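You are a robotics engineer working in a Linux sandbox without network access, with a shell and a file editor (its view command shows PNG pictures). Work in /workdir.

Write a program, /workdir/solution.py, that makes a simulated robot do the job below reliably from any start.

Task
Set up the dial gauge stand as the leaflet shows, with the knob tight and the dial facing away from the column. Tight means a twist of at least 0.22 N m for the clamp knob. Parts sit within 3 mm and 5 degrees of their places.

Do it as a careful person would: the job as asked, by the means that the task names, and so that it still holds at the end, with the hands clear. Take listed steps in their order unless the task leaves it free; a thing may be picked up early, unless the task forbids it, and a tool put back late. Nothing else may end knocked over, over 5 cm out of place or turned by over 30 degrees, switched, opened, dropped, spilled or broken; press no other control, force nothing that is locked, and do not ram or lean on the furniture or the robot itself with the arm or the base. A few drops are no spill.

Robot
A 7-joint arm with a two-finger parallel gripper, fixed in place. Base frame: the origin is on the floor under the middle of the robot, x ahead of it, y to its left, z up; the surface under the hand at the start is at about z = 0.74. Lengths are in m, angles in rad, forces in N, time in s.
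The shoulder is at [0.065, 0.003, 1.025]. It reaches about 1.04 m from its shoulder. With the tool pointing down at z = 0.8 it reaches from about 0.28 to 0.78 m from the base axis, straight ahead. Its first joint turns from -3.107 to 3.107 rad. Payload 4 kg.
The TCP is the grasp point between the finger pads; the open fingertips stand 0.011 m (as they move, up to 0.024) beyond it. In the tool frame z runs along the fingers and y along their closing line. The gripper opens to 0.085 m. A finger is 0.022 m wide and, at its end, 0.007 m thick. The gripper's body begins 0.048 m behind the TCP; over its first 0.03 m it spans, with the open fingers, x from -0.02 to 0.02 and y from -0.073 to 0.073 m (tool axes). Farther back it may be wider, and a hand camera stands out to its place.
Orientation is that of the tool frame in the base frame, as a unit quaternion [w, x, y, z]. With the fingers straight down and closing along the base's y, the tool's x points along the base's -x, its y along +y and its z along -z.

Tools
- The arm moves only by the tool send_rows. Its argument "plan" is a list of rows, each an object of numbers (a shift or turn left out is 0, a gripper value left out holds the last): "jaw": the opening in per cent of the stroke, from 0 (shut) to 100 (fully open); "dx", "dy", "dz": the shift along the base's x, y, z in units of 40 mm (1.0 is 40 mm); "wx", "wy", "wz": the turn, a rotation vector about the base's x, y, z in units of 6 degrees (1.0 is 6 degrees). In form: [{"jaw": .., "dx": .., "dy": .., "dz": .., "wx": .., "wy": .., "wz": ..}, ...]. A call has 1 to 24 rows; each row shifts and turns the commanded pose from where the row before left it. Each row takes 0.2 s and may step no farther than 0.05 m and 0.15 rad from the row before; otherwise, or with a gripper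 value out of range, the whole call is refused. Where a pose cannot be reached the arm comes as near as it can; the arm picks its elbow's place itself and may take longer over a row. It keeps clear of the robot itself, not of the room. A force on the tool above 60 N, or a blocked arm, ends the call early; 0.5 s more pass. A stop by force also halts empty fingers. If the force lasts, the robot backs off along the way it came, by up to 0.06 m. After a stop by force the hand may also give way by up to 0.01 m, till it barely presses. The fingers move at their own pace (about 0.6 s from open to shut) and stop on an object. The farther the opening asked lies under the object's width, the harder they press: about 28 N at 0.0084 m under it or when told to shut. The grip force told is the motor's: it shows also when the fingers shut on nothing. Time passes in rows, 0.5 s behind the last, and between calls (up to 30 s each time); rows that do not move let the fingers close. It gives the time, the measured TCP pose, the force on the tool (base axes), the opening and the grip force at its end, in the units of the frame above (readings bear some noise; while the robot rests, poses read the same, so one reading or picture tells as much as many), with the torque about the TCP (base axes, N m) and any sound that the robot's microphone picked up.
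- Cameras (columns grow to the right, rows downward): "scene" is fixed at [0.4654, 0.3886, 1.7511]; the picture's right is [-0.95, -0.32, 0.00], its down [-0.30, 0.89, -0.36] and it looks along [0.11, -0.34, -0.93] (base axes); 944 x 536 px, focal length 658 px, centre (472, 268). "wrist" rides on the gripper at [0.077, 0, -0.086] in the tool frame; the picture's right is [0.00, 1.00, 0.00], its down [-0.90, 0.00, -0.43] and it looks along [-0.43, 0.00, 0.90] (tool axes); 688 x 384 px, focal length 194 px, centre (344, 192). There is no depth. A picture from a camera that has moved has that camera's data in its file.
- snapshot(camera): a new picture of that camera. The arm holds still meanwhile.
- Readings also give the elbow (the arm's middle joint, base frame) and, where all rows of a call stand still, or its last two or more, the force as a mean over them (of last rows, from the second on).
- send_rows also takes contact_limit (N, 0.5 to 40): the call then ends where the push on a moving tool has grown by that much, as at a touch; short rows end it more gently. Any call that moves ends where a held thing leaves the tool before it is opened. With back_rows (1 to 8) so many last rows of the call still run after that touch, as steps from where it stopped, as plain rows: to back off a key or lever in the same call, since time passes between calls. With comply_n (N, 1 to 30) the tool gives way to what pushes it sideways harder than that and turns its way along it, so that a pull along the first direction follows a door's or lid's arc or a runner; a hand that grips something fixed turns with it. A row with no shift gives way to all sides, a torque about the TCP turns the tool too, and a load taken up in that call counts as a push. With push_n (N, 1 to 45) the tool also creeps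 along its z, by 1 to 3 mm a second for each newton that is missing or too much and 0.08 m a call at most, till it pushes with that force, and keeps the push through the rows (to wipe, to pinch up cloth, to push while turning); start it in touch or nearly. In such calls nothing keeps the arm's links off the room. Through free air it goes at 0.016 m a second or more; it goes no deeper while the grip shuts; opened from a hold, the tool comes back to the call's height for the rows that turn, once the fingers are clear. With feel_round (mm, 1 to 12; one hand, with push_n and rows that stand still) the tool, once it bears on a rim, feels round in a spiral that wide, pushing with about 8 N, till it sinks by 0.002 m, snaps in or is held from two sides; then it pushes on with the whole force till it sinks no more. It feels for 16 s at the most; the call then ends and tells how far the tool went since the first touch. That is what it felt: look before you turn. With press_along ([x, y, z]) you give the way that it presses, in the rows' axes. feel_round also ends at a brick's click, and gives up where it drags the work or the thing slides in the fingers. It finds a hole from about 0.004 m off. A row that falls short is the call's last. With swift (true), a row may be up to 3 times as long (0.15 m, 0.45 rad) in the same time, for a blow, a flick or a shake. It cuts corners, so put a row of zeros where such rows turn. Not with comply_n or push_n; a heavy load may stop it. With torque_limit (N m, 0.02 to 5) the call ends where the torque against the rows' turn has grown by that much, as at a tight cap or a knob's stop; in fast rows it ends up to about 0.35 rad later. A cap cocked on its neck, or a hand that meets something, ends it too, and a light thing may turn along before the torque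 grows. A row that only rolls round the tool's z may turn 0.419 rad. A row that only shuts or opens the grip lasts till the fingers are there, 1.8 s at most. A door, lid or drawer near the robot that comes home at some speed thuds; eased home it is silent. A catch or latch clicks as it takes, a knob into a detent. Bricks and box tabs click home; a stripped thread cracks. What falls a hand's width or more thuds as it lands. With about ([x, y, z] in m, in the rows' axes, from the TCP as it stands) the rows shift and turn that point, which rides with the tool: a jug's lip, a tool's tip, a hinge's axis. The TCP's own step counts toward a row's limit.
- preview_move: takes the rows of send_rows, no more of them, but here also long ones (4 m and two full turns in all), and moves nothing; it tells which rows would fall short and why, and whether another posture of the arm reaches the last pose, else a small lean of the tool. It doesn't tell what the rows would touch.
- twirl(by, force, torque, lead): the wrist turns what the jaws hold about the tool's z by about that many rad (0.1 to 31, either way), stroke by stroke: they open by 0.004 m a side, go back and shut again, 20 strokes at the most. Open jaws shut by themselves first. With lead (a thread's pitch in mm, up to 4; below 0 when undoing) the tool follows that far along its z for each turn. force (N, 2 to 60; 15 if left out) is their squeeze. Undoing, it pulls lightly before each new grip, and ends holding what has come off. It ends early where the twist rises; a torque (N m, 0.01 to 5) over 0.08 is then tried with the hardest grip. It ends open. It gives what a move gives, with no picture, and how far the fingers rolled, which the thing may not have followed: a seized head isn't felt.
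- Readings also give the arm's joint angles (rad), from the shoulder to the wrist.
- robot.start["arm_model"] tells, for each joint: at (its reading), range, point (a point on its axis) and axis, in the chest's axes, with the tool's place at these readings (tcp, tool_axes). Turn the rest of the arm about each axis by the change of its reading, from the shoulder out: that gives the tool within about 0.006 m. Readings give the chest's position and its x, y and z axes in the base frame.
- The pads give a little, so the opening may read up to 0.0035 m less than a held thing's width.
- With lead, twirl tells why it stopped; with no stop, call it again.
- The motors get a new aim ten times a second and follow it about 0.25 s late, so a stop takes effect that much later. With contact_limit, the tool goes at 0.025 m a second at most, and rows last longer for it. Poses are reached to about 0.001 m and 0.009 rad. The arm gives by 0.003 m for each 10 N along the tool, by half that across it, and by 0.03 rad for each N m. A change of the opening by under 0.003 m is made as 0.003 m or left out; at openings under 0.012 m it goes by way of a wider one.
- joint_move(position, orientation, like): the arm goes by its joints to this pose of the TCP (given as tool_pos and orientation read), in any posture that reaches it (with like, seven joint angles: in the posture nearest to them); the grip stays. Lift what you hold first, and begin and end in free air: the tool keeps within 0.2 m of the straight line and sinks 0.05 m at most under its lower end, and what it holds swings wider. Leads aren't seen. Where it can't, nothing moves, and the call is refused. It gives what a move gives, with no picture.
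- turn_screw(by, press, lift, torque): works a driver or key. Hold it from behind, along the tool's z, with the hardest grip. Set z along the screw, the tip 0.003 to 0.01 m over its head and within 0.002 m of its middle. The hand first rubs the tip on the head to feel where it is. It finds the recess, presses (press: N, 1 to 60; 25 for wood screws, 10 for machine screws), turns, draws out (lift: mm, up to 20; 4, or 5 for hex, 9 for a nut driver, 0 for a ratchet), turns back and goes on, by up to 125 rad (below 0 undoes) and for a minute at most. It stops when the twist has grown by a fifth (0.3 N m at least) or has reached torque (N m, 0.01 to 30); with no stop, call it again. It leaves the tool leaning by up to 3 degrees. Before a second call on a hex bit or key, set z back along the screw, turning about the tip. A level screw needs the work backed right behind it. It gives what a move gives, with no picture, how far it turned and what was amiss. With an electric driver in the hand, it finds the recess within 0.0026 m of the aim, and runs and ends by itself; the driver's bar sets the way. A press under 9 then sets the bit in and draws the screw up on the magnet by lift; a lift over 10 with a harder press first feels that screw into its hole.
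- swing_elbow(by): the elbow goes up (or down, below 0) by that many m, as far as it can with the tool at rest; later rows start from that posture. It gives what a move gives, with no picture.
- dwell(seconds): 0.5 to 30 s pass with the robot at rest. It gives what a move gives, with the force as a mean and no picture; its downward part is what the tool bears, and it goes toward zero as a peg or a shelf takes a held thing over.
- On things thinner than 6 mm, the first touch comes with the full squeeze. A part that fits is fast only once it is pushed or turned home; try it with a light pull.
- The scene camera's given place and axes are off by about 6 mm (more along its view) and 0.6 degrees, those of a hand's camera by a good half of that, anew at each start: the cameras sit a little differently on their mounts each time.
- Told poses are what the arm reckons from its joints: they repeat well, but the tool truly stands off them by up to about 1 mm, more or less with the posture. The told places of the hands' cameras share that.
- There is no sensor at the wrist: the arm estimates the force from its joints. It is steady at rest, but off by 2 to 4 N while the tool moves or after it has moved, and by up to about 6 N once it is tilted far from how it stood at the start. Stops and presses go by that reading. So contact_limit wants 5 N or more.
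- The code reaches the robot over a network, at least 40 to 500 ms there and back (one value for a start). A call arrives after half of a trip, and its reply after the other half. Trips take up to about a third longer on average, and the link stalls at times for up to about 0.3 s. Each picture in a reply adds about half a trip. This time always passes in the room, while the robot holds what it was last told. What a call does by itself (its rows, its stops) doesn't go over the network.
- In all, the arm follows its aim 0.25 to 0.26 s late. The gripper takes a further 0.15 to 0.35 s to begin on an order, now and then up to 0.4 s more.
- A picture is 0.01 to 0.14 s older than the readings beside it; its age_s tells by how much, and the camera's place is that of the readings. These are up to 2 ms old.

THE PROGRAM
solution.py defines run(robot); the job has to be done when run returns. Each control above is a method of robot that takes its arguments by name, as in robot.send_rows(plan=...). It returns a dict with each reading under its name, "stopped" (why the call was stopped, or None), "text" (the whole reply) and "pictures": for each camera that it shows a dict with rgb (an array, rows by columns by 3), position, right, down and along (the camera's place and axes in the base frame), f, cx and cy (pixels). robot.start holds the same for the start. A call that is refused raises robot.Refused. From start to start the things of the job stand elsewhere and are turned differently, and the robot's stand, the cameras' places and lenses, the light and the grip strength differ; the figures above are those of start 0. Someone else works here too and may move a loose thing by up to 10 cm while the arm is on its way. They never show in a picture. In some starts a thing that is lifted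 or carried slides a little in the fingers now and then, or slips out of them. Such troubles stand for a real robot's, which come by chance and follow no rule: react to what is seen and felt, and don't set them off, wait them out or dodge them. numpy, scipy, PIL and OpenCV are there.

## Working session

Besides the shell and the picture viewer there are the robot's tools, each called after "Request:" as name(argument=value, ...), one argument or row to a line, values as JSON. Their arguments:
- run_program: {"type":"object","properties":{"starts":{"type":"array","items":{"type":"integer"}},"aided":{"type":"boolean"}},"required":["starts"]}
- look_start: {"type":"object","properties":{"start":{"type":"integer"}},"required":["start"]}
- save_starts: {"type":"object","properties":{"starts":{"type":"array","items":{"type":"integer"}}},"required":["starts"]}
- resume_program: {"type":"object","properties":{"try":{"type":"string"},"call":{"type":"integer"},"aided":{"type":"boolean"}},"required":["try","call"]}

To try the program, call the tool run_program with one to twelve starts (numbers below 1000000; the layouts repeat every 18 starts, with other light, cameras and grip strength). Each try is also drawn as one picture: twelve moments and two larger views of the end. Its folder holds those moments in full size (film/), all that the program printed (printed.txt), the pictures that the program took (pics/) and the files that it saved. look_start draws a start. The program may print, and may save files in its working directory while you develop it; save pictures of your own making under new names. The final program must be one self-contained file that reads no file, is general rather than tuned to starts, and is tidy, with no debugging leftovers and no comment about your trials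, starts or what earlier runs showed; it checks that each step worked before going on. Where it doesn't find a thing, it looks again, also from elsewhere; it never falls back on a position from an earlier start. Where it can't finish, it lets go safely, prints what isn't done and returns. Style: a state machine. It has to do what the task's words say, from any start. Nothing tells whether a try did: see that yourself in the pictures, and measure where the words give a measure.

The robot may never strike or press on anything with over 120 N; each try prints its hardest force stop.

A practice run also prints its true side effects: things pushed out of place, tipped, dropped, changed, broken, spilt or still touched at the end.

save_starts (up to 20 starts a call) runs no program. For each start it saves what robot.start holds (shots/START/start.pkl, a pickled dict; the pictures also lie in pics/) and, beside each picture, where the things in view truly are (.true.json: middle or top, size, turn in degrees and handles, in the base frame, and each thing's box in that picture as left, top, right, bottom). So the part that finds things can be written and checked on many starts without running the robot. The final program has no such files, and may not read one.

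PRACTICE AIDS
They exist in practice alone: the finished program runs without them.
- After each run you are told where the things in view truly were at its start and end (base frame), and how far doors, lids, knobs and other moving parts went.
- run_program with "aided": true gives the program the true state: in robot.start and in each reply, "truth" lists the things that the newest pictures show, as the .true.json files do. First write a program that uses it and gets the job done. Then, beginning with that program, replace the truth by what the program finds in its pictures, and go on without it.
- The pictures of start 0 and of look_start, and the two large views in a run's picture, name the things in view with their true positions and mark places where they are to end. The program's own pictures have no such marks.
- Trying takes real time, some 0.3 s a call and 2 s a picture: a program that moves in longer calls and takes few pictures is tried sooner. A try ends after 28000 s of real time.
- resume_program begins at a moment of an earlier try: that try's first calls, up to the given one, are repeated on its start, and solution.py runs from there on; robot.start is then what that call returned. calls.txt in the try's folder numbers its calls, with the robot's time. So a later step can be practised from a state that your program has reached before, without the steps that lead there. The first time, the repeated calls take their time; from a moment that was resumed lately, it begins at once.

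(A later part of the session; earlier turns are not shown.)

```bash
cd /workdir && wc -l src/* && cat build.py && cat src/a_geometry.py src/b_things.py
```

```text
  194 src/a_geometry.py
  133 src/b_things.py
  428 src/c_vision.py
  108 src/d_arm.py
  221 src/e_plan.py
  500 src/f_job.py
   96 src/z_dev.py
 1680 total
import sys,glob,re
mode=sys.argv[1]
src=''.join(open(f).read() for f in sorted(glob.glob('/workdir/src/[a-y]_*.py')))
if mode=='final':
    src=''.join(l for l in src.splitlines(True) if not re.match(r'\s*(note|draw)\(',l))
else:
    dev=open('/workdir/src/z_dev.py').read()
    if len(sys.argv)>3: dev=dev.replace('REPLAY = None','REPLAY = (%r, %d)'%('/workdir/runs/'+sys.argv[2],int(sys.argv[3])))
    import os
    dev=dev.replace('DROP = {}','DROP = dict(%s)'%os.environ.get('DROP',''))
    src+=dev
    if mode=='exp': src+=open('/workdir/exp.py').read()
    if mode=='replay':
        import os,shutil; shutil.rmtree('/tmp/rp',ignore_errors=True); os.makedirs('/tmp/rp')
        exec(compile(src.replace('OUT = "."','OUT = "/tmp/rp"'),'solution','exec'),globals()); run(None); sys.exit()
open('/workdir/solution.py','w').write(src); compile(src,'s','exec')
"""Set up the dial gauge stand as its leaflet shows.

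The hand camera finds every part by colour and shape and then fits a model of the part to the
edges in the picture. A state machine takes the parts in the leaflet's order: find, plan, pick,
carry, align, seat, check. Lengths are in m, angles in rad, forces in N.
"""
import functools
import itertools
from collections import Counter, namedtuple
from enum import Enum

import cv2
import numpy as np
from scipy.spatial.transform import Rotation

# ---------------------------------------------------------------------------- geometry

X, Y, Z = np.eye(3)
FLAT = X + Y
TOOL_DOWN = np.diag([1.0, -1.0, -1.0])


def turn(vector):
    return cv2.Rodrigues(np.asarray(vector, float))[0]


def turn_vector(matrix):
    return Rotation.from_matrix(matrix).as_rotvec()


def wrap(angle):
    return (angle + np.pi) % (2 * np.pi) - np.pi


def norm(vectors):
    return np.linalg.norm(vectors, axis=-1)


def ramp(values, low, high):
    return np.clip((values - low) / (high - low), 0, 1)


def span(reach, step):
    """Values from -reach to reach."""
    return np.arange(-round(reach / step), round(reach / step) + 1) * step


def grid(*axes):
    return np.stack(np.meshgrid(*axes, indexing="ij"), -1).reshape(-1, len(axes))


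class Pose:
    """A place p and an orientation R."""

    def __init__(self, p=(0, 0, 0), R=np.eye(3)):
        self.p, self.R = np.array(p, float), np.array(R, float)

    def __mul__(self, other):
        return Pose(self.p + self.R @ other.p, self.R @ other.R)

    def __call__(self, points):
        return np.asarray(points) @ self.R.T + self.p

    def local(self, points):
        return (np.asarray(points) - self.p) @ self.R

    def inverse(self):
        return Pose(-self.p @ self.R, self.R.T)

    def shifted(self, by):
        return Pose(self.p + by, self.R)

    def turned(self, vector, about):
        spin = turn(vector)
        return Pose(about + spin @ (self.p - about), spin @ self.R)

    def nudged(self, step, frame):
        """Shifted by step[:3] and turned by step[3:], in the axes and about the origin of frame."""
        return self.turned(frame.R @ step[3:], frame.p).shifted(frame.R @ step[:3])


def tilt(pose, upright=1):
    return np.arccos(np.clip(upright * pose.R[2, 2], -1, 1))


def hand_axes(yaw, lean=0.0):
    """The tool pointing down with its camera toward yaw, then leant so that it points that way."""
    return turn(yaw * Z) @ turn(-lean * Y) @ TOOL_DOWN


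def circle(centre, radius, step):
    """Points on a level circle and their tangents."""
    angles = np.linspace(0, 2 * np.pi, max(12, int(2 * np.pi * radius / step)), endpoint=False)
    out = np.c_[np.cos(angles), np.sin(angles), 0 * angles]
    return centre + radius * out, np.cross(Z, out)


def segment(a, b, step):
    """Points on a straight line and their tangents."""
    count = max(2, int(norm(b - a) / step))
    share = (np.arange(count)[:, None] + 0.5) / count
    return a + share * (b - a), np.tile((b - a) / norm(b - a), (count, 1))


class Solid:
    """A box, or a cylinder about its z, with a tone that names its colour."""

    def __init__(self, pose, half, is_round, tone=None):
        self.pose, self.half, self.is_round, self.tone = pose, np.array(half), is_round, tone

    def placed(self, pose):
        return Solid(pose * self.pose, self.half, self.is_round, self.tone)

    def distance(self, points):
        local = np.abs(self.pose.local(points))
        if self.is_round:
            over = np.stack([norm(local[..., :2]), local[..., 2]], -1) - self.half[1:]
        else:
            over = local - self.half
        return norm(np.maximum(over, 0)) + np.minimum(over.max(-1), 0)

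    def met(self, eye, points, grown=-3e-4):
        """At what share of the way from eye to each point the solid is met, infinite where it is missed."""
        start, half = self.pose.local(eye), self.half + grown
        way = self.pose.local(points) - start + 1e-12
        a, b = (-half - start) / way, (half - start) / way
        enter, leave = np.minimum(a, b).max(-1), np.maximum(a, b).min(-1)
        if self.is_round:
            square = (way[..., :2] ** 2).sum(-1)
            middle = -way[..., :2] @ start[:2] / square
            reach = np.sqrt(np.maximum(middle ** 2 - (start[:2] @ start[:2] - half[0] ** 2) / square, 0))
            enter, leave = np.maximum(enter, middle - reach), np.minimum(leave, middle + reach)
        return np.where((enter < leave) & (leave > 0), enter, np.inf)

    def hides(self, eye, points, grown=-3e-4):
        return self.met(eye, points, grown) < 1

    def edges(self, eye, step):
        """The solid's edges and, for a cylinder, the two flanks that eye sees as its outline."""
        radius, height = self.half[0], self.half[2] * Z
        if self.is_round:
            start = self.pose.local(eye)
            spread = np.arccos(min(1, radius / (norm(start[:2]) + 1e-9)))
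            flanks = [turn((np.arctan2(start[1], start[0]) + side * spread) * Z) @ X * radius
                      for side in (-1, 1)]
            curves = [circle(-height, radius, step), circle(height, radius, step)]
            curves += [segment(flank - height, flank + height, step) for flank in flanks]
        else:
            curves = [segment(np.roll([-1, u, v], k) * self.half, np.roll([1, u, v], k) * self.half, step)
                      for k in range(3) for u in (-1, 1) for v in (-1, 1)]
        return [(self.pose(points), tangents @ self.pose.R.T) for points, tangents in curves]

    def skin(self, step):
        """Points all over the surface."""
        axes = [np.linspace(-h, h, int(2 * h / step) + 2) for h in self.half]
        if self.is_round:
            rims = [circle(z * Z, self.half[0], step)[0] for z in axes[2]]
            return self.pose(np.vstack(rims + [np.outer(axes[2][[0, -1]], Z)]))
        points = grid(*axes)
        return self.pose(points[(np.abs(points) > self.half - 1e-9).any(1)])


def block(xs, ys, zs, tone=None):
    ends = np.sort([xs, ys, zs], axis=1) / 1000
    return Solid(Pose(ends.mean(1)), (ends[:, 1] - ends[:, 0]) / 2, False, tone)


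def post(radius, zs, tone=None, x=0):
    return Solid(Pose(np.array([x, 0, np.mean(zs)]) / 1000),
                 np.array([radius, radius, (zs[1] - zs[0]) / 2]) / 1000, True, tone)


def rod(radius, xs, z, tone=None):
    return Solid(Pose(np.array([np.mean(xs), 0, z]) / 1000, turn(np.pi / 2 * Y)),
                 np.array([radius, radius, (xs[1] - xs[0]) / 2]) / 1000, True, tone)


def link(half_width, a, b):
    """A finger's link between the joints a and b, which are given as (y, z)."""
    a, b = np.r_[0, a] / 1000, np.r_[0, b] / 1000
    return Solid(Pose((a + b) / 2, turn(np.arctan2((b - a)[2], (b - a)[1]) * X)),
                 [half_width / 1000, norm(b - a) / 2 + 0.006, 0.0065], False)


def clearance(points, solids):
    """For each set of points (the last axis but one), the least distance to the solids."""
    least = np.full(points.shape[:-2], 1.0)
    low, high = points.reshape(-1, 3).min(0), points.reshape(-1, 3).max(0)
    for solid in solids:
        if norm(solid.pose.p - np.clip(solid.pose.p, low, high)) < norm(solid.half) + 0.04:
            least = np.minimum(least, solid.distance(points).min(-1))
    return least


# ---------------------------------------------------------------------------- the things

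class Thing:
    """A model: solids, and circles (x, z, radius, tone) on their faces, both given in mm.

    The origin lies under the thing as it rests the right way up. period is the turn about the
    vertical after which it looks the same, 0 for a round thing.
    """

    def __init__(self, name, solids, circles=(), period=0.0):
        self.name, self.solids, self.period = name, solids, period
        self.circles = [(np.array([x, 0, z]) / 1000, r / 1000, tone) for x, z, r, tone in circles]
        self.skin = np.vstack([solid.skin(0.008) for solid in solids])
        self.middle = solids[0].pose.p
        self.restings = [Pose()]

    def placed(self, pose):
        return [solid.placed(pose) for solid in self.solids]

    def add(self, other, pose):
        self.solids += other.placed(pose)
        self.skin = np.vstack([self.skin, pose(other.skin)])
        if pose.R[2, 2] > 0.9:
            self.circles += [(pose(centre), radius, tone) for centre, radius, tone in other.circles]

    def shows_yaw(self, pose):
        return bool(self.period) or abs(pose.R[2, 2]) < 0.9

    def edges(self, eye, step):
        """The points on edges that the thing itself does not hide from eye, and their tangents."""
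        curves = [curve for solid in self.solids for curve in solid.edges(eye, step)]
        curves += [circle(centre, radius, step) for centre, radius, _ in self.circles]
        points, tangents = (np.vstack(each) for each in zip(*curves))
        seen = ~np.any([solid.hides(eye, points) for solid in self.solids], 0)
        return points[seen], tangents[seen]


class Part(Thing):
    """A thing to be fitted. Figures are in mm and degrees.

    seat is its place (x, z) on its host, and entry how far above that it first engages. The fingers
    take it at one of the holds (x, z, width), with their tips one of the depths beyond that.
    tumbles are the turns into the other ways it can lie, and a reversible part fits either way up.
    """

    def __init__(self, name, solids, circles=(), period=0.0, *, host, seat, entry, holds, depths, tumbles,
                 reversible=False, axes=np.eye(3)):
        super().__init__(name, solids, circles, period)
        self.host, self.seat = host, Pose(np.array([seat[0], 0, seat[1]]) / 1000, axes)
        self.entry, self.depths = entry / 1000, np.array(depths) / 1000
        self.holds = [np.array([x, 0, z]) / 1000 for x, z, _ in holds]
        self.widths = [width / 1000 for _, _, width in holds]
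        self.aliases = [Pose()] + [Pose().turned(np.pi * X, self.middle)] * reversible
        self.restings += [self.tumbled(tumble) for tumble in tumbles]

    def tumbled(self, degrees):
        pose = Pose().turned(np.radians(degrees), self.middle)
        return pose.shifted(-pose(self.skin)[:, 2].min() * Z)

    def lies_flat(self, pose):
        """Whether the pose is one of the ways in which it rests on a level top, or as on its seat."""
        ups = [(resting * alias).R[2] for resting in self.restings + [self.seat] for alias in self.aliases]
        return min(norm(pose.R[2] - up) if self.period else abs(tilt(pose) - np.arccos(up[2])) for up in ups) < 0.04


FULL = 2 * np.pi
STUB_X, COLUMN_X, PIN_X = -32, 28, 54

BASE = Thing("granite base", [
    block((-69.7, 69.7), (-75, 75), (3, 39.6), "granite"), post(5, (39.6, 47.2), "steel", STUB_X),
    post(10, (39.6, 112.2), "steel", COLUMN_X), post(4, (112.2, 120.3), "steel", COLUMN_X),
    post(4, (39.6, 107.2), "steel", PIN_X)], period=FULL)
REST = Thing("gauge rest", [block((-50, 50), (-22, 22), (0, 54), "white")], period=np.pi)
LEAFLET = Thing("leaflet", [Solid(Pose([0.0491, 0, 0.1322], turn(0.349 * Y)), [0.001, 0.21, 0.141],
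                                  False, "paper")], period=FULL)
ANVIL = Part("grooved anvil", [post(22, (0, 13.1), "steel")], [(0, 0, 5.3, "hole")],
             host=BASE, seat=(STUB_X, 40), entry=8, holds=[(0, 7, 44)], depths=(4.5, 3, 1.5, 0, -1.5),
             tumbles=[90 * Y, 180 * Y])
CYLINDER = Part("setting cylinder", [post(12.5, (0, 19.6), "steel")],
                host=BASE, seat=(STUB_X, 54), entry=0, holds=[(0, 10, 25), (0, 14, 25)], depths=(6.5, 4, 2, 0),
                tumbles=[90 * Y], reversible=True)
SLEEVE = Part("height sleeve", [post(16, (0, 51.8), "steel")], [(0, z, 10.4, "hole") for z in (0, 51.8)],
              host=BASE, seat=(COLUMN_X, 40), entry=73, holds=[(0, 36, 32), (0, 26, 32)], depths=(12, 8, 4),
              tumbles=[90 * Y], reversible=True)
BRACKET = Part("gauge bracket", [block((-76, 38), (-18, 18), (0, 21.6), "blue")],
               [(x, z, r, "hole") for x, r in ((0, 10.3), (26, 4.2), (-60, 7.1)) for z in (0, 21.6)], FULL,
               host=BASE, seat=(COLUMN_X, 92), entry=21, holds=[(x, 11, 36) for x in (-8, -20, 8, -35, -50)],
               depths=(7.5, 5, 2.5), tumbles=[90 * X], reversible=True)
KNOB = Part("clamp knob", [post(17.3, (9, 21.8), "black"), post(11.5, (0, 9), "black")], [(0, 0, 3.6, "hole")],
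            host=BASE, seat=(COLUMN_X, 114), entry=7, holds=[(0, 15.5, 36)], depths=(9, 6, 3, 0, -1.5, -3),
            tumbles=[57 * Y, 90 * Y, 180 * Y])
BUSH = Part("flanged bush", [post(11, (20, 27.8), "brass"), post(7, (0, 20), "brass")], [(0, 27.8, 4.5, "hole")],
            host=BRACKET, seat=(-60, 2), entry=20, holds=[(0, 24, 22), (0, 7, 14)], depths=(2, 0.5, -1),
            tumbles=[78.7 * Y, 180 * Y])
GAUGE = Part("dial gauge", [
    post(26.7, (0, 15), "steel"), post(27.6, (15, 19.7), "black"), rod(4, (20, 55.5), 9.5, "rod"),
    rod(1.5, (55.5, 80), 9.5, "rod"), rod(4, (-37, -20), 9.5, "rod"), rod(6, (20, 32), 9.5, "rod")],
    [(0, 19.7, 25.4, "white")], FULL,
    host=BRACKET, seat=(-50.5, 62), entry=48, holds=[(0, 10, 55.4)], depths=(7, 5, 3, 1),
    tumbles=[180 * X], axes=np.array([-Z, -Y, -X]).T)
PARTS = [ANVIL, CYLINDER, SLEEVE, BRACKET, KNOB, BUSH, GAUGE]


def fingertip(opening):
    """How far the fingertips stand beyond the TCP: they swing forward as they shut."""
    return 0.011 + np.sqrt(0.05715 ** 2 - (opening / 2 - 0.005) ** 2) - 0.0431


def gripper(opening):
    """The fingers, their links and the palm as solids in the tool frame."""
    gap, tip = 500 * opening, 1000 * fingertip(opening)
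    solids = [block((-19, 19), (-24, 24), (-80, -49))]
    for side in (-1, 1):
        inner, outer = np.array([side * (gap + 7.5), tip - 44.5]), np.array([side * (gap + 25.5), tip - 51])
        crank = np.array([side * 62, -87 + 1.7 * (tip - 11)])
        solids += [block((-11.2, 11.2), (side * gap, side * (gap + 7.5)), (tip - 38, tip)),
                   block((-8, 8), (side * (gap + 7), side * (gap + 13)), (tip - 38, tip - 12)),
                   link(19.5, inner, [side * 13, -77.5]), link(8, inner, outer), link(14, outer, crank)]
    return solids


CAMERA_ON_TOOL = np.array([0.077, 0, -0.086])
HAND_BODY = [post(43, (-200, -80)), post(50, (-360, -200)), block((62, 105), (-17, 17), (-123, -77)),
             block((0, 99), (-48, 48), (-166, -127)), block((-61, -30), (-26, 26), (-136, -80))]
HAND_BODY_SKIN = np.vstack([solid.skin(0.02) for solid in HAND_BODY])


@functools.cache
def hand_skin(opening):
    """Points all over the hand, in the tool frame."""
    return np.vstack([solid.skin(0.012) for solid in gripper(opening)] + [HAND_BODY_SKIN])
```

```bash
cd /workdir && cat src/c_vision.py | head -520
```

```text
# ---------------------------------------------------------------------------- vision

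class View:
    """A picture of the hand camera. mount is the camera's error on its mount, shared by all views."""

    def __init__(self, picture, mount, tool, opening):
        axes = np.array([picture["right"], picture["down"], picture["along"]], float).T
        self.told = Pose(picture["position"], Rotation.from_matrix(axes).as_matrix())
        self.focal, self.centre = picture["f"], np.array([picture["cx"], picture["cy"]]) - 0.5
        self.mount, self.tool = mount, tool
        rgb = np.asarray(picture["rgb"], np.float32)
        self.size = np.array(rgb.shape[1::-1])
        self.image = cv2.GaussianBlur(rgb * (140 / max(np.median(rgb), 1)), (0, 0), 0.6)
        self.fingers = [solid.placed(tool) for solid in gripper(opening)]
        self.free = ~self.covered(self.fingers + [HAND_BODY[0].placed(tool)], 3)
        self.tones = self.find_tones()

    @property
    def camera(self):
        return self.told * Pose(self.mount[:3], turn(self.mount[3:]))

    def pixels(self, points, camera=None):
        local = (camera or self.camera).local(points)
        return self.centre + self.focal * local[..., :2] / np.maximum(local[..., 2:], 0.004)

    def sample(self, image, pixels, order=cv2.INTER_LINEAR):
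        """The image at these pixels, 0 outside."""
        flat = np.clip(pixels, -9, 9999).astype(np.float32).reshape(-1, 2)
        rows = np.resize(flat, (len(flat) // 1024 + 1, 1024, 2))
        values = cv2.remap(image, rows[..., 0], rows[..., 1], order).reshape(-1, *image.shape[2:])
        return values[:len(flat)].reshape(pixels.shape[:-1] + image.shape[2:])

    def covered(self, solids, margin):
        """The pixels that these solids cover."""
        mask = np.zeros(self.size[::-1], np.uint8)
        camera = self.camera
        for solid in solids:
            points = solid.skin(0.008 if solid.is_round else 0.03)
            points = points[camera.local(points)[:, 2] > 0.015]
            if len(points) > 2:
                cv2.fillConvexPoly(mask, cv2.convexHull(np.rint(self.pixels(points)).astype(np.int32)), 1)
        return cv2.dilate(mask, np.ones((2 * margin + 1,) * 2, np.uint8)) > 0

    def find_tones(self):
        """For each tone, how well each pixel fits it, judged against the green bench around it."""
        log = np.log(cv2.GaussianBlur(self.image, (0, 0), 0.6) + 8)
        red, green, blue = log.transpose(2, 0, 1)
        colour = np.dstack([log.mean(2), green - (red + blue) / 2, blue - red])
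        calm = cv2.GaussianBlur(colour, (0, 0), 2)
        neutral = np.median(calm[..., 1][~self.free])
        green = max(np.percentile(calm[..., 1][self.free], 75) - neutral, 0.04)
        greenest = self.free & (calm[..., 1] > neutral + 0.45 * green)
        usual = np.median(calm[greenest], 0) if greenest.any() else np.array([5, neutral + green, 0])
        bench = (greenest & (np.abs(calm[..., 2] - usual[2]) < 0.12)).astype(np.float32)[..., None]

        def around(image):
            small = cv2.resize(image, None, fx=1 / 8, fy=1 / 8, interpolation=cv2.INTER_AREA)
            return cv2.resize(cv2.GaussianBlur(small, (0, 0), 3), tuple(self.size.tolist()))

        local = (around(calm * bench) + 0.01 * usual) / (around(bench)[..., None] + 0.01)
        light, greener, bluer = (colour - local).astype(np.float32).transpose(2, 0, 1)
        is_blue, is_brass = ramp(bluer, 0.17, 0.3), ramp(-bluer, 0.15, 0.25)
        plain = (1 - is_blue) * (1 - is_brass)
        grey = ramp(-greener / np.maximum(local[..., 1] - neutral, 0.04), 0.3, 0.62).astype(np.float32)
        bench = plain * (1 - grey) * ramp(light, -1.1, -0.8) * ramp(-light, -0.3, -0.18)
        return {"bench": bench, "blue": is_blue, "brass": is_brass, "hole": ramp(-light, 0.1, 0.4),
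                "black": plain * (1 - bench) * ramp(-light, 0.15, 0.45),
                "granite": plain * (1 - bench) * ramp(-light, -0.25, 0.0),
                "steel": plain * (1 - bench) * ramp(light, -0.5, -0.25),
                "white": plain * (1 - bench) * ramp(light, 0.0, 0.2),
                "rod": np.maximum(1 - bench, ramp(np.abs(light), 0.1, 0.25)), "paper": 1 - bench}

    def seen_edges(self, thing, pose, blockers, step):
        """The thing's edge points (in its own frame) and tangents that this view can show."""
        eye = self.camera.p
        points, tangents = thing.edges(pose.local(eye), step)
        placed = pose(points)
        pixels = self.pixels(placed)
        seen = ((pixels > 6) & (pixels < self.size - 7)).all(1) & (self.camera.local(placed)[:, 2] > 0.02)
        for solid in self.fingers + list(blockers):
            seen &= ~solid.hides(eye, placed, 0.0006)
        along = self.pixels(pose(points + 1e-4 * tangents)) - pixels
        seen &= norm(along) * norm(placed - eye) > 0.3e-4 * self.focal
        return points[seen], tangents[seen]

    def normals(self, points, tangents):
        along = self.pixels(points + 1e-4 * tangents) - self.pixels(points)
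        return along[..., ::-1] * [-1, 1] / (norm(along)[..., None] + 1e-12)

    def nearest_edges(self, points, tangents, reach):
        """Where the picture has an edge across each point, that way across, and how clear it is."""
        pixels, normals = self.pixels(points), self.normals(points, tangents)
        offsets = np.arange(-reach - 1, reach + 1.01, 0.25)
        line = pixels[:, None] + offsets[:, None] * normals[:, None]
        profile = sum(self.sample(self.image, line + k * normals[:, None, ::-1] * [1, -1], cv2.INTER_CUBIC)
                      for k in (-1, 0, 1)) / 3
        slope = norm(profile[:, 4:] - profile[:, :-4])
        before, here, after, offsets = slope[:, :-2], slope[:, 1:-1], slope[:, 2:], offsets[3:-3]
        merit = here * (here >= before) * (here > after) * np.exp(-0.5 * (offsets / reach) ** 2)
        best = np.arange(len(points)), merit.argmax(1)
        bend = np.minimum((before - 2 * here + after)[best], -1e-6)
        found = offsets[best[1]] + 0.125 * (before - after)[best] / bend
        return pixels + found[:, None] * normals, normals, (merit[best] > 0) * ramp(here[best], 3, 15)

    def edge_match(self, points, tangents):
        """How well the picture's edges follow each set of points, from 0 to 1."""
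        pixels, normals = self.pixels(points), self.normals(points, tangents)
        across = norm(self.sample(self.image, pixels + normals) - self.sample(self.image, pixels - normals))
        beside = normals[..., ::-1] * [1, -1]
        along = norm(self.sample(self.image, pixels + beside) - self.sample(self.image, pixels - beside))
        return (np.maximum(across - along, 0) / (across + 15)).mean(-1)


def fit(views, thing, pose, spread, frame=None, blockers=(), reaches=(4, 3, 2, 1.5, 1.5), mount_spread=None):
    """Fit the thing's edges to the views; return its pose and the share of edge points that agree.

    spread tells how far the pose may be off in the six ways of frame (0 holds one fast). With
    mount_spread, the camera's mount is fitted too.
    """
    frame = frame or Pose(pose(thing.middle))
    spread = np.r_[spread, np.zeros(6) if mount_spread is None else mount_spread]
    free = np.flatnonzero(spread)
    mount, change, share = views[0].mount, np.zeros(12), 0.0
    first_mount = mount.copy()
    for reach in reaches:
        now, matches = pose.nudged(change[:6], frame), []
        for view in views:
            step = 2.5 * norm(now.p - view.camera.p) / view.focal
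            points, tangents = view.seen_edges(thing, now, blockers, step)
            if len(points):
                matches.append((view, points) + view.nearest_edges(now(points), tangents @ now.R.T, reach))
        if sum(len(match[1]) for match in matches) < 10:
            return now, 0.0

        def misses(trial):
            moved, shifted = pose.nudged(trial[:6], frame), first_mount + trial[6:]
            on_mount = Pose(shifted[:3], turn(shifted[3:]))
            return np.concatenate([((view.pixels(moved(points), view.told * on_mount) - found) * normals).sum(1)
                                   for view, points, found, normals, _ in matches])

        clear = np.concatenate([match[4] for match in matches])
        miss, step = misses(change), np.zeros(len(free))
        slopes = np.array([misses(change + 1e-6 * np.eye(12)[k]) - miss for k in free]).T / 1e-6
        for _ in range(8):
            weight = clear / (1 + ((miss + slopes @ step) / (0.3 * reach)) ** 2) ** 2 / 0.5 ** 2
            step = -np.linalg.solve(slopes.T * weight @ slopes + np.diag(spread[free] ** -2.0),
                                    slopes.T @ (weight * miss) + change[free] / spread[free] ** 2)
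        change[free] += step
        mount[:] = first_mount + change[6:]
        share = np.mean((np.abs(miss + slopes @ step) < 0.7) * ramp(clear, 0, 0.3))
    return pose.nudged(change[:6], frame), share


def best_match(views, thing, pose, steps, frame, blockers=()):
    """The pose, nudged by that one of the steps with which the views show its edges best."""
    poses = [pose.nudged(step, frame) for step in steps]
    merits = -1e-3 * norm(steps)
    for view in views:
        points, tangents = view.seen_edges(thing, pose, blockers, 3 * norm(pose.p - view.camera.p) / view.focal)
        if len(points):
            merits += len(points) * view.edge_match(np.array([each(points) for each in poses]),
                                                    np.array([tangents @ each.R.T for each in poses]))
    return poses[merits.argmax()]


def follow(views, thing, pose, blockers, reach=0.004):
    """Fit a resting thing that lies within reach of this pose; return its pose and the share as fit does."""
    frame = Pose(pose(thing.middle))
    views = closest_views(views, frame.p, 2)
    shifts = np.arange(-reach, reach + 1e-6, 0.001)
    yaws = np.linspace(-0.15, 0.15, 11) if thing.shows_yaw(pose) else [0]
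    pose = best_match(views, thing, pose, grid(shifts, shifts, [0], [0], [0], yaws), frame, blockers)
    return fit(views, thing, pose, [0.002, 0.002, 0, 0, 0, 0.2 * max(yaws)], blockers=blockers,
               reaches=(2.5, 2, 1.5, 1.5))


class Outline:
    """The edges of a part just where one view shows them: a model by which small slides can be told."""

    def __init__(self, view, part, pose, blockers):
        points, tangents = view.seen_edges(part, pose, blockers, 2 * norm(pose.p - view.camera.p) / view.focal)
        if len(points):
            found, _, clear = view.nearest_edges(pose(points), tangents @ pose.R.T, 2)
            local = view.camera.local(pose(points))
            local[:, :2] = (found - view.centre) / view.focal * local[:, 2:]
            points, tangents = pose.local(view.camera(local))[clear > 0.5], tangents[clear > 0.5]
        self.points, self.tangents = points, tangents

    def edges(self, eye, step):
        return self.points, self.tangents


class Pattern:
    """How a thing looks from above as it rests: points that show its tones, and points around it."""

    def __init__(self, thing, resting):
        self.thing, self.resting = thing, resting
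        self.period = thing.period or FULL * thing.shows_yaw(resting)
        skin = resting(thing.skin)
        low, high = skin.min(0), skin.max(0)
        self.step = max(0.0025, np.sqrt(np.prod((high - low)[:2])) / 16)
        plan = grid(*[np.arange(low[k] - 0.012, high[k] + 0.012, self.step / 2) for k in (0, 1)])
        heights = np.linspace(low[2], high[2], 40)
        columns = np.dstack([np.repeat(plan[:, None], len(heights), 1), np.tile(heights, (len(plan), 1))])
        top, foot, gap = -np.ones(len(plan)), np.ones(len(plan)), np.ones(len(plan))
        tones = np.full(len(plan), "", object)
        for solid in thing.placed(resting):
            distance = solid.distance(columns)
            inside = distance < 1e-4
            highest = np.where(inside, heights, -1).max(1)
            tones[highest > top] = solid.tone
            top, foot = np.maximum(top, highest), np.minimum(foot, np.where(inside, heights, 1).min(1))
            gap = np.minimum(gap, distance.min(1))
        points = np.c_[plan, top]
        for centre, radius, tone in thing.circles:
            off = resting.local(points) - centre
            tones[(norm(off[:, :2]) < radius) & (np.abs(off[:, 2]) < 0.001)] = tone
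        shuffled = np.random.default_rng(0).permutation
        inner = np.flatnonzero(top >= 0)
        self.inner = []
        for tone in sorted(set(tones[inner])):
            chosen = shuffled(inner[tones[inner] == tone])
            self.inner.append((tone, points[chosen[:max(12, int(60 * len(chosen) / len(inner)))]]))
        self.inner.sort(key=lambda group: -len(group[1]))
        outer = shuffled(np.flatnonzero((gap > 0.002) & (gap < 0.004 + self.step / 2)))[:48]
        nearest = inner[norm(plan[outer, None] - plan[inner]).argmin(1)]
        self.outer, self.outward = plan[outer], plan[outer] - plan[nearest]
        self.heights = foot[nearest], top[nearest]
        self.rim = plan[nearest] - 0.002 * self.outward / norm(self.outward)[:, None]

    def score(self, views, masks, places, level, ground):
        """How well the views show the thing at each place (x, y, yaw), with the tone ground around it."""
        cos, sin = np.cos(places[:, 2:]), np.sin(places[:, 2:])

        def spun(points):
            return np.dstack([cos * points[:, 0] - sin * points[:, 1], sin * points[:, 0] + cos * points[:, 1]])

        def placed(points, heights):
            flat = spun(points) + places[:, None, :2]
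            return np.dstack([flat, np.broadcast_to(level + heights, flat.shape[:2])])

        inner = [(tone, placed(points, points[:, 2])) for tone, points in self.inner]
        sums, shown = np.zeros((2, 2, len(places))), np.zeros(len(places))
        for view, mask in zip(views, masks):
            way = np.c_[places[:, :2], np.full(len(places), level)] - view.camera.p
            steep = -way[:, 2] / norm(way)
            near = steep > 0.5
            if not near.any():
                continue

            def seen(tone, points):
                return view.sample(np.dstack([tone * mask, mask]), view.pixels(points[near])).sum(1).T

            facing = (spun(self.outward) * way[:, None, :2]).sum(2) < 0
            outer = placed(self.outer, np.where(facing, *self.heights))
            inside = sum(seen(view.tones[tone], points) for tone, points in inner)
            outside = seen(view.tones[ground], outer)
            if ground == "granite":         # too like the parts in tone, so the step in colour must tell
                pixels = view.pixels(outer[near]), view.pixels(placed(self.rim, self.heights[1])[near])
                beyond, within = (np.log(view.sample(view.image, each) + 30) for each in pixels)
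                outside[0] = (ramp(norm(beyond - within), 0.1, 0.3) * view.sample(mask, pixels[0])).sum(1)
            sums[:, :, near] += np.array([inside, outside]) * steep[near] ** 4
            shown[near] = np.maximum(shown[near], inside[1] / sum(points.shape[1] for _, points in inner))
        inside, outside = sums[:, 0] / (sums[:, 1] + 1e-6)
        return inside * ramp(outside, 0.25, 0.92) * ramp(shown, 0.35, 0.7)

    def likely_places(self, views, masks, level, ground, centre, radius):
        """The places around centre that are worth scoring: the thing's main tone with ground near it."""
        tone, points = self.inner[0]
        anchor = points.mean(0)
        spots = grid(*[np.arange(c - radius, c + radius, self.step) for c in centre[:2]], [level + anchor[2]])
        spots = spots[norm((spots - centre)[:, :2]) <= radius]
        rim = circle(0, norm(self.outer - anchor[:2]).max(), 1)[0]
        worth = np.zeros(len(spots), bool)
        for view, mask in zip(views, masks):
            way = spots - view.camera.p
            nearby = cv2.blur(view.tones[tone] * mask, (7, 7))
            hits = np.flatnonzero((way[:, 2] < -0.5 * norm(way)) & (view.sample(nearby, view.pixels(spots)) > 0.3))
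            if len(hits):
                hits = hits[view.sample(view.tones[ground], view.pixels(spots[hits, None] + rim)).mean(1) > 0.3]
            worth[hits] = True
        yaws = np.arange(0, self.period, np.pi / 12) if self.period else np.zeros(1)
        return np.vstack([np.c_[(spots[worth] - turn(yaw * Z) @ anchor)[:, :2], np.full(worth.sum(), yaw)]
                          for yaw in yaws])

    def search(self, views, known, level, ground, centre, radius):
        """The thing's likeliest pose around centre, and its merit from 0 to 1. known are other solids."""
        masks = [(view.free & ~view.covered(known, 1)).astype(np.float32) for view in views]
        places = self.likely_places(views, masks, level, ground, centre, radius)
        scores = np.concatenate([self.score(views, masks, some, level, ground)
                                 for some in np.array_split(places, len(places) // 4000 + 1)])
        best = 0.0, None
        for _ in range(4):
            if not len(scores) or scores.max() < max(0.25, 0.8 * best[0]):
                break
            place = places[scores.argmax()]
            scores[(norm(places[:, :2] - place[:2]) < 0.02) & (np.abs(wrap(places[:, 2] - place[2])) < 0.6)] = 0
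            steps = np.linspace(-1, 1, 5)
            finer = place + grid(steps * self.step, steps * self.step, steps * 0.18 if self.period else [0])
            place = finer[self.score(views, masks, finer, level, ground).argmax()]
            pose = Pose([*place[:2], level], turn(place[2] * Z)) * self.resting
            pose, share = follow(views, self.thing, pose, known)
            flat = pose * self.resting.inverse()
            place = np.array([[*flat.p[:2], np.arctan2(flat.R[1, 0], flat.R[0, 0])]])
            merit = self.score(views, masks, place, level, ground)[0] * (0.5 + 0.5 * ramp(share, 0.2, 0.8))
            best = max(best, (merit, pose), key=lambda entry: entry[0])
        return best


import os
CUT, SAT, BL = eval(os.environ.get("P", "0.2, 1, 0.25"))
class Clues:
    """What a view tells of a thing in any pose: which way its edges run, and how far it sees unhindered."""

    def __init__(self, view, known, tone):
        self.view, self.camera, self.tone = view, view.camera, view.tones[tone]
        across, down = (cv2.Sobel(np.log(view.image + 30), -1, *order) for order in ((1, 0), (0, 1)))
        doubled = np.dstack([(down ** 2 - across ** 2).sum(2), -2 * (across * down).sum(2)])
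        self.edges = doubled / ((across ** 2 + down ** 2).sum(2)[..., None] + 0.6)      # at twice their angle
        rays = (grid(*[np.arange(0.5, size, 2) for size in view.size]) - view.centre) / view.focal
        rays = self.camera(np.c_[rays, np.ones(len(rays))])
        depth = np.min([np.minimum(solid.met(self.camera.p, rays), 9) for solid in known], 0)
        self.depth = (depth.reshape(view.size // 2).T.repeat(2, 0).repeat(2, 1) * view.free).astype(np.float32)
        if CUT: self.edges[cv2.morphologyEx(self.depth, cv2.MORPH_GRADIENT, np.ones((5, 5))) > 0.015] *= CUT

    def unhindered(self, local):
        """The pixels of points in the camera's frame, and which of them nothing known hides."""
        pixels = self.view.pixels(local, Pose())
        return pixels, self.view.sample(self.depth, pixels, cv2.INTER_NEAREST) > np.abs(local[..., 2]) - 0.002

    def for_middle(self, spots):
        """How far the tone at each spot speaks for the thing's middle being there."""
        pixels, seen = self.unhindered(self.camera.local(spots))
        return seen * (self.view.sample(cv2.blur(self.tone, (9, 9)), pixels) - 0.7)

    def for_outline(self, points, tangents, blur):
        """How far the view speaks for each outline, which is given in the camera's frame."""
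        pixels, seen = self.unhindered(points)
        along = (tangents[..., :2] * points[..., 2:] - points[..., :2] * tangents[..., 2:]) @ [1, 1j]
        edges = self.view.sample(cv2.GaussianBlur(self.edges, (0, 0), blur), pixels) @ [1, 1j]
        inner = self.view.sample(self.tone, 0.85 * pixels + 0.15 * pixels.mean(1, keepdims=True))
        return (seen * (np.clip((edges * along.conj() / (along + 1e-12)).real * (1 + blur) / SAT, -1, 1) + inner - 1 - BL)).mean(1)


def search_askew(views, thing, known, level, centre, radius):
    """The merit and the pose of a thing that may lie in any way on anything: guesses are culled and bred."""
    rng, brood = np.random.default_rng(0), 15000
    clues = [Clues(view, known, "rod" if thing is GAUGE else thing.solids[0].tone) for view in views]
    sides = Rotation.random(150, rng).apply(Z)
    outlines = [np.hstack(thing.edges(thing.middle + 0.2 * side, 0.002)) for side in sides]
    lengths = np.array([len(outline) for outline in outlines])
    outlines = np.array([rng.choice(outline, 60) for outline in outlines]) - np.r_[thing.middle, 0, 0, 0]

    def score(middles, axes, blur):
        total = np.zeros(len(middles))
        for clue in clues:
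            local, spin = clue.camera.local(middles), axes.transpose(0, 2, 1) @ clue.camera.R
            side = (np.einsum("nij,nj->ni", spin, -local) @ sides.T).argmax(1)
            points, tangents = local[:, None] + outlines[side, :, :3] @ spin, outlines[side, :, 3:] @ spin
            total += clue.for_outline(points, tangents, blur) * lengths[side] / lengths.mean()
        return total

    spots = centre * FLAT + grid(span(radius, 0.005), span(radius, 0.005), level + np.arange(0.008, 0.14, 0.005))
    away = np.min([solid.distance(spots) for solid in known if solid.tone != "paper"], 0)
    if thing.period:
        away = np.minimum(away, spots[:, 2] - level)
    spots = spots[(away > 0.006) & (away < 0.7 * norm(thing.skin - thing.middle).max() + 0.005)]
    if not len(spots):
        return 0, 0, 0, Pose()
    votes = sum(clue.for_middle(spots) for clue in clues)
    middles = rng.choice(spots[votes >= min(0.5 * votes.max(), votes.max())], 8 * brood)
    axes = Rotation.random(8 * brood, rng).as_matrix()
    for blur, kept in ((3, 2000), (3, 1000), (2.5, 600), (2, 400), (1.5, 200), (1, 100), (1, 50), (1, 8)):
        scores = np.concatenate([score(middles[k:k + 5000], axes[k:k + 5000], blur) for k in range(0, len(axes), 5000)])
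        order = np.argsort(-scores)
        cells = np.rint(np.c_[middles / 0.01, axes[:, :, 2] / 0.4, axes[:, :, 0] / 0.4 * bool(thing.period)])
        best = order[np.sort(np.unique(cells[order], axis=0, return_index=True)[1])[:kept]]
        parents = np.resize(best, brood)
        shake = rng.normal(size=(brood, 6)) * rng.random((brood, 1)) * blur
        spins = np.outer(rng.random(brood) * (rng.random(brood) < 0.3), FULL * Z)
        shake[:kept] = spins[:kept] = 0
        middles = middles[parents] + 0.0015 * shake[:, :3]
        axes = (Rotation.from_rotvec(0.08 * shake[:, 3:]).as_matrix() @ axes[parents]
                @ Rotation.from_rotvec(spins).as_matrix())
    sightings = []
    for middle, axis in zip(middles[:kept], axes):
        pose, share = fit(views, thing, Pose(middle, axis) * Pose(-thing.middle), [0.003] * 3 + [0.1] * 3,
                          blockers=known, reaches=(3, 2, 1.5, 1.5))
        evidence = score(pose(thing.middle)[None], pose.R[None], 1)[0]
        sunk = min(clearance(pose(thing.skin), known), pose(thing.skin)[:, 2].min() - level)
        sightings.append((evidence, share, sunk, pose))
    note("askew", *["%.2f %.2f %.0f|" % (a, b, 1000 * c) for a, b, c, _ in sightings])
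    return max(sightings, key=lambda entry: entry[0])


def closest_views(views, point, count):
    """The views that show the point best: from near, and clear of the fingers."""
    def shows(view):
        near = view.pixels(point + circle(0, 0.02, 1)[0])
        return (view.sample(view.free.astype(np.float32), near).mean() + 0.01) / norm(point - view.camera.p) ** 2

    ranked = sorted(views, key=shows, reverse=True)[:count]
    return [view for view in ranked if shows(view) > 0.5 * shows(ranked[0])]


def find_leaflet(views, level, base):
    """The pose of the leaflet that stands behind the base, by the bench in front of it and beside it."""
    up = LEAFLET.solids[0].pose.R[:, 2]
    across = np.outer(np.linspace(-0.2, 0.2, 11), Y)
    ends = [np.outer([0.02, 0.05, 0.08], up) + side * Y for side in (-1, 1)]
    groups = [("paper", across + 0.015 * up), ("bench", across - 0.012 * X)]
    groups += [(tone, end * [1, half, 1]) for end in ends for tone, half in (("paper", 0.2), ("bench", 0.225))]
    best = 0.4, None
    feet = grid(base[0] + np.arange(0.06, 0.4, 0.008), base[1] + np.arange(-0.3, 0.3, 0.012), [level])
    for yaw in np.arange(-0.7, 0.71, 0.05):
        score = np.ones(len(feet))
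        for tone, points in groups:
            points = feet[:, None] + points @ turn(yaw * Z).T
            sums = sum(view.sample(np.dstack([view.tones[tone] * view.free, view.free]), view.pixels(points)).sum(1)
                       for view in views)
            score *= sums[:, 0] / (sums[:, 1] + 0.1)
        best = max(best, (score.max(), Pose(feet[score.argmax()], turn(yaw * Z))), key=lambda entry: entry[0])
    if best[1] is None:
        return None
    return fit(closest_views(views, best[1].p, 3), LEAFLET, best[1], [0.01, 0.01, 0, 0, 0, 0.05],
               reaches=(8, 5, 3, 2))[0]
```

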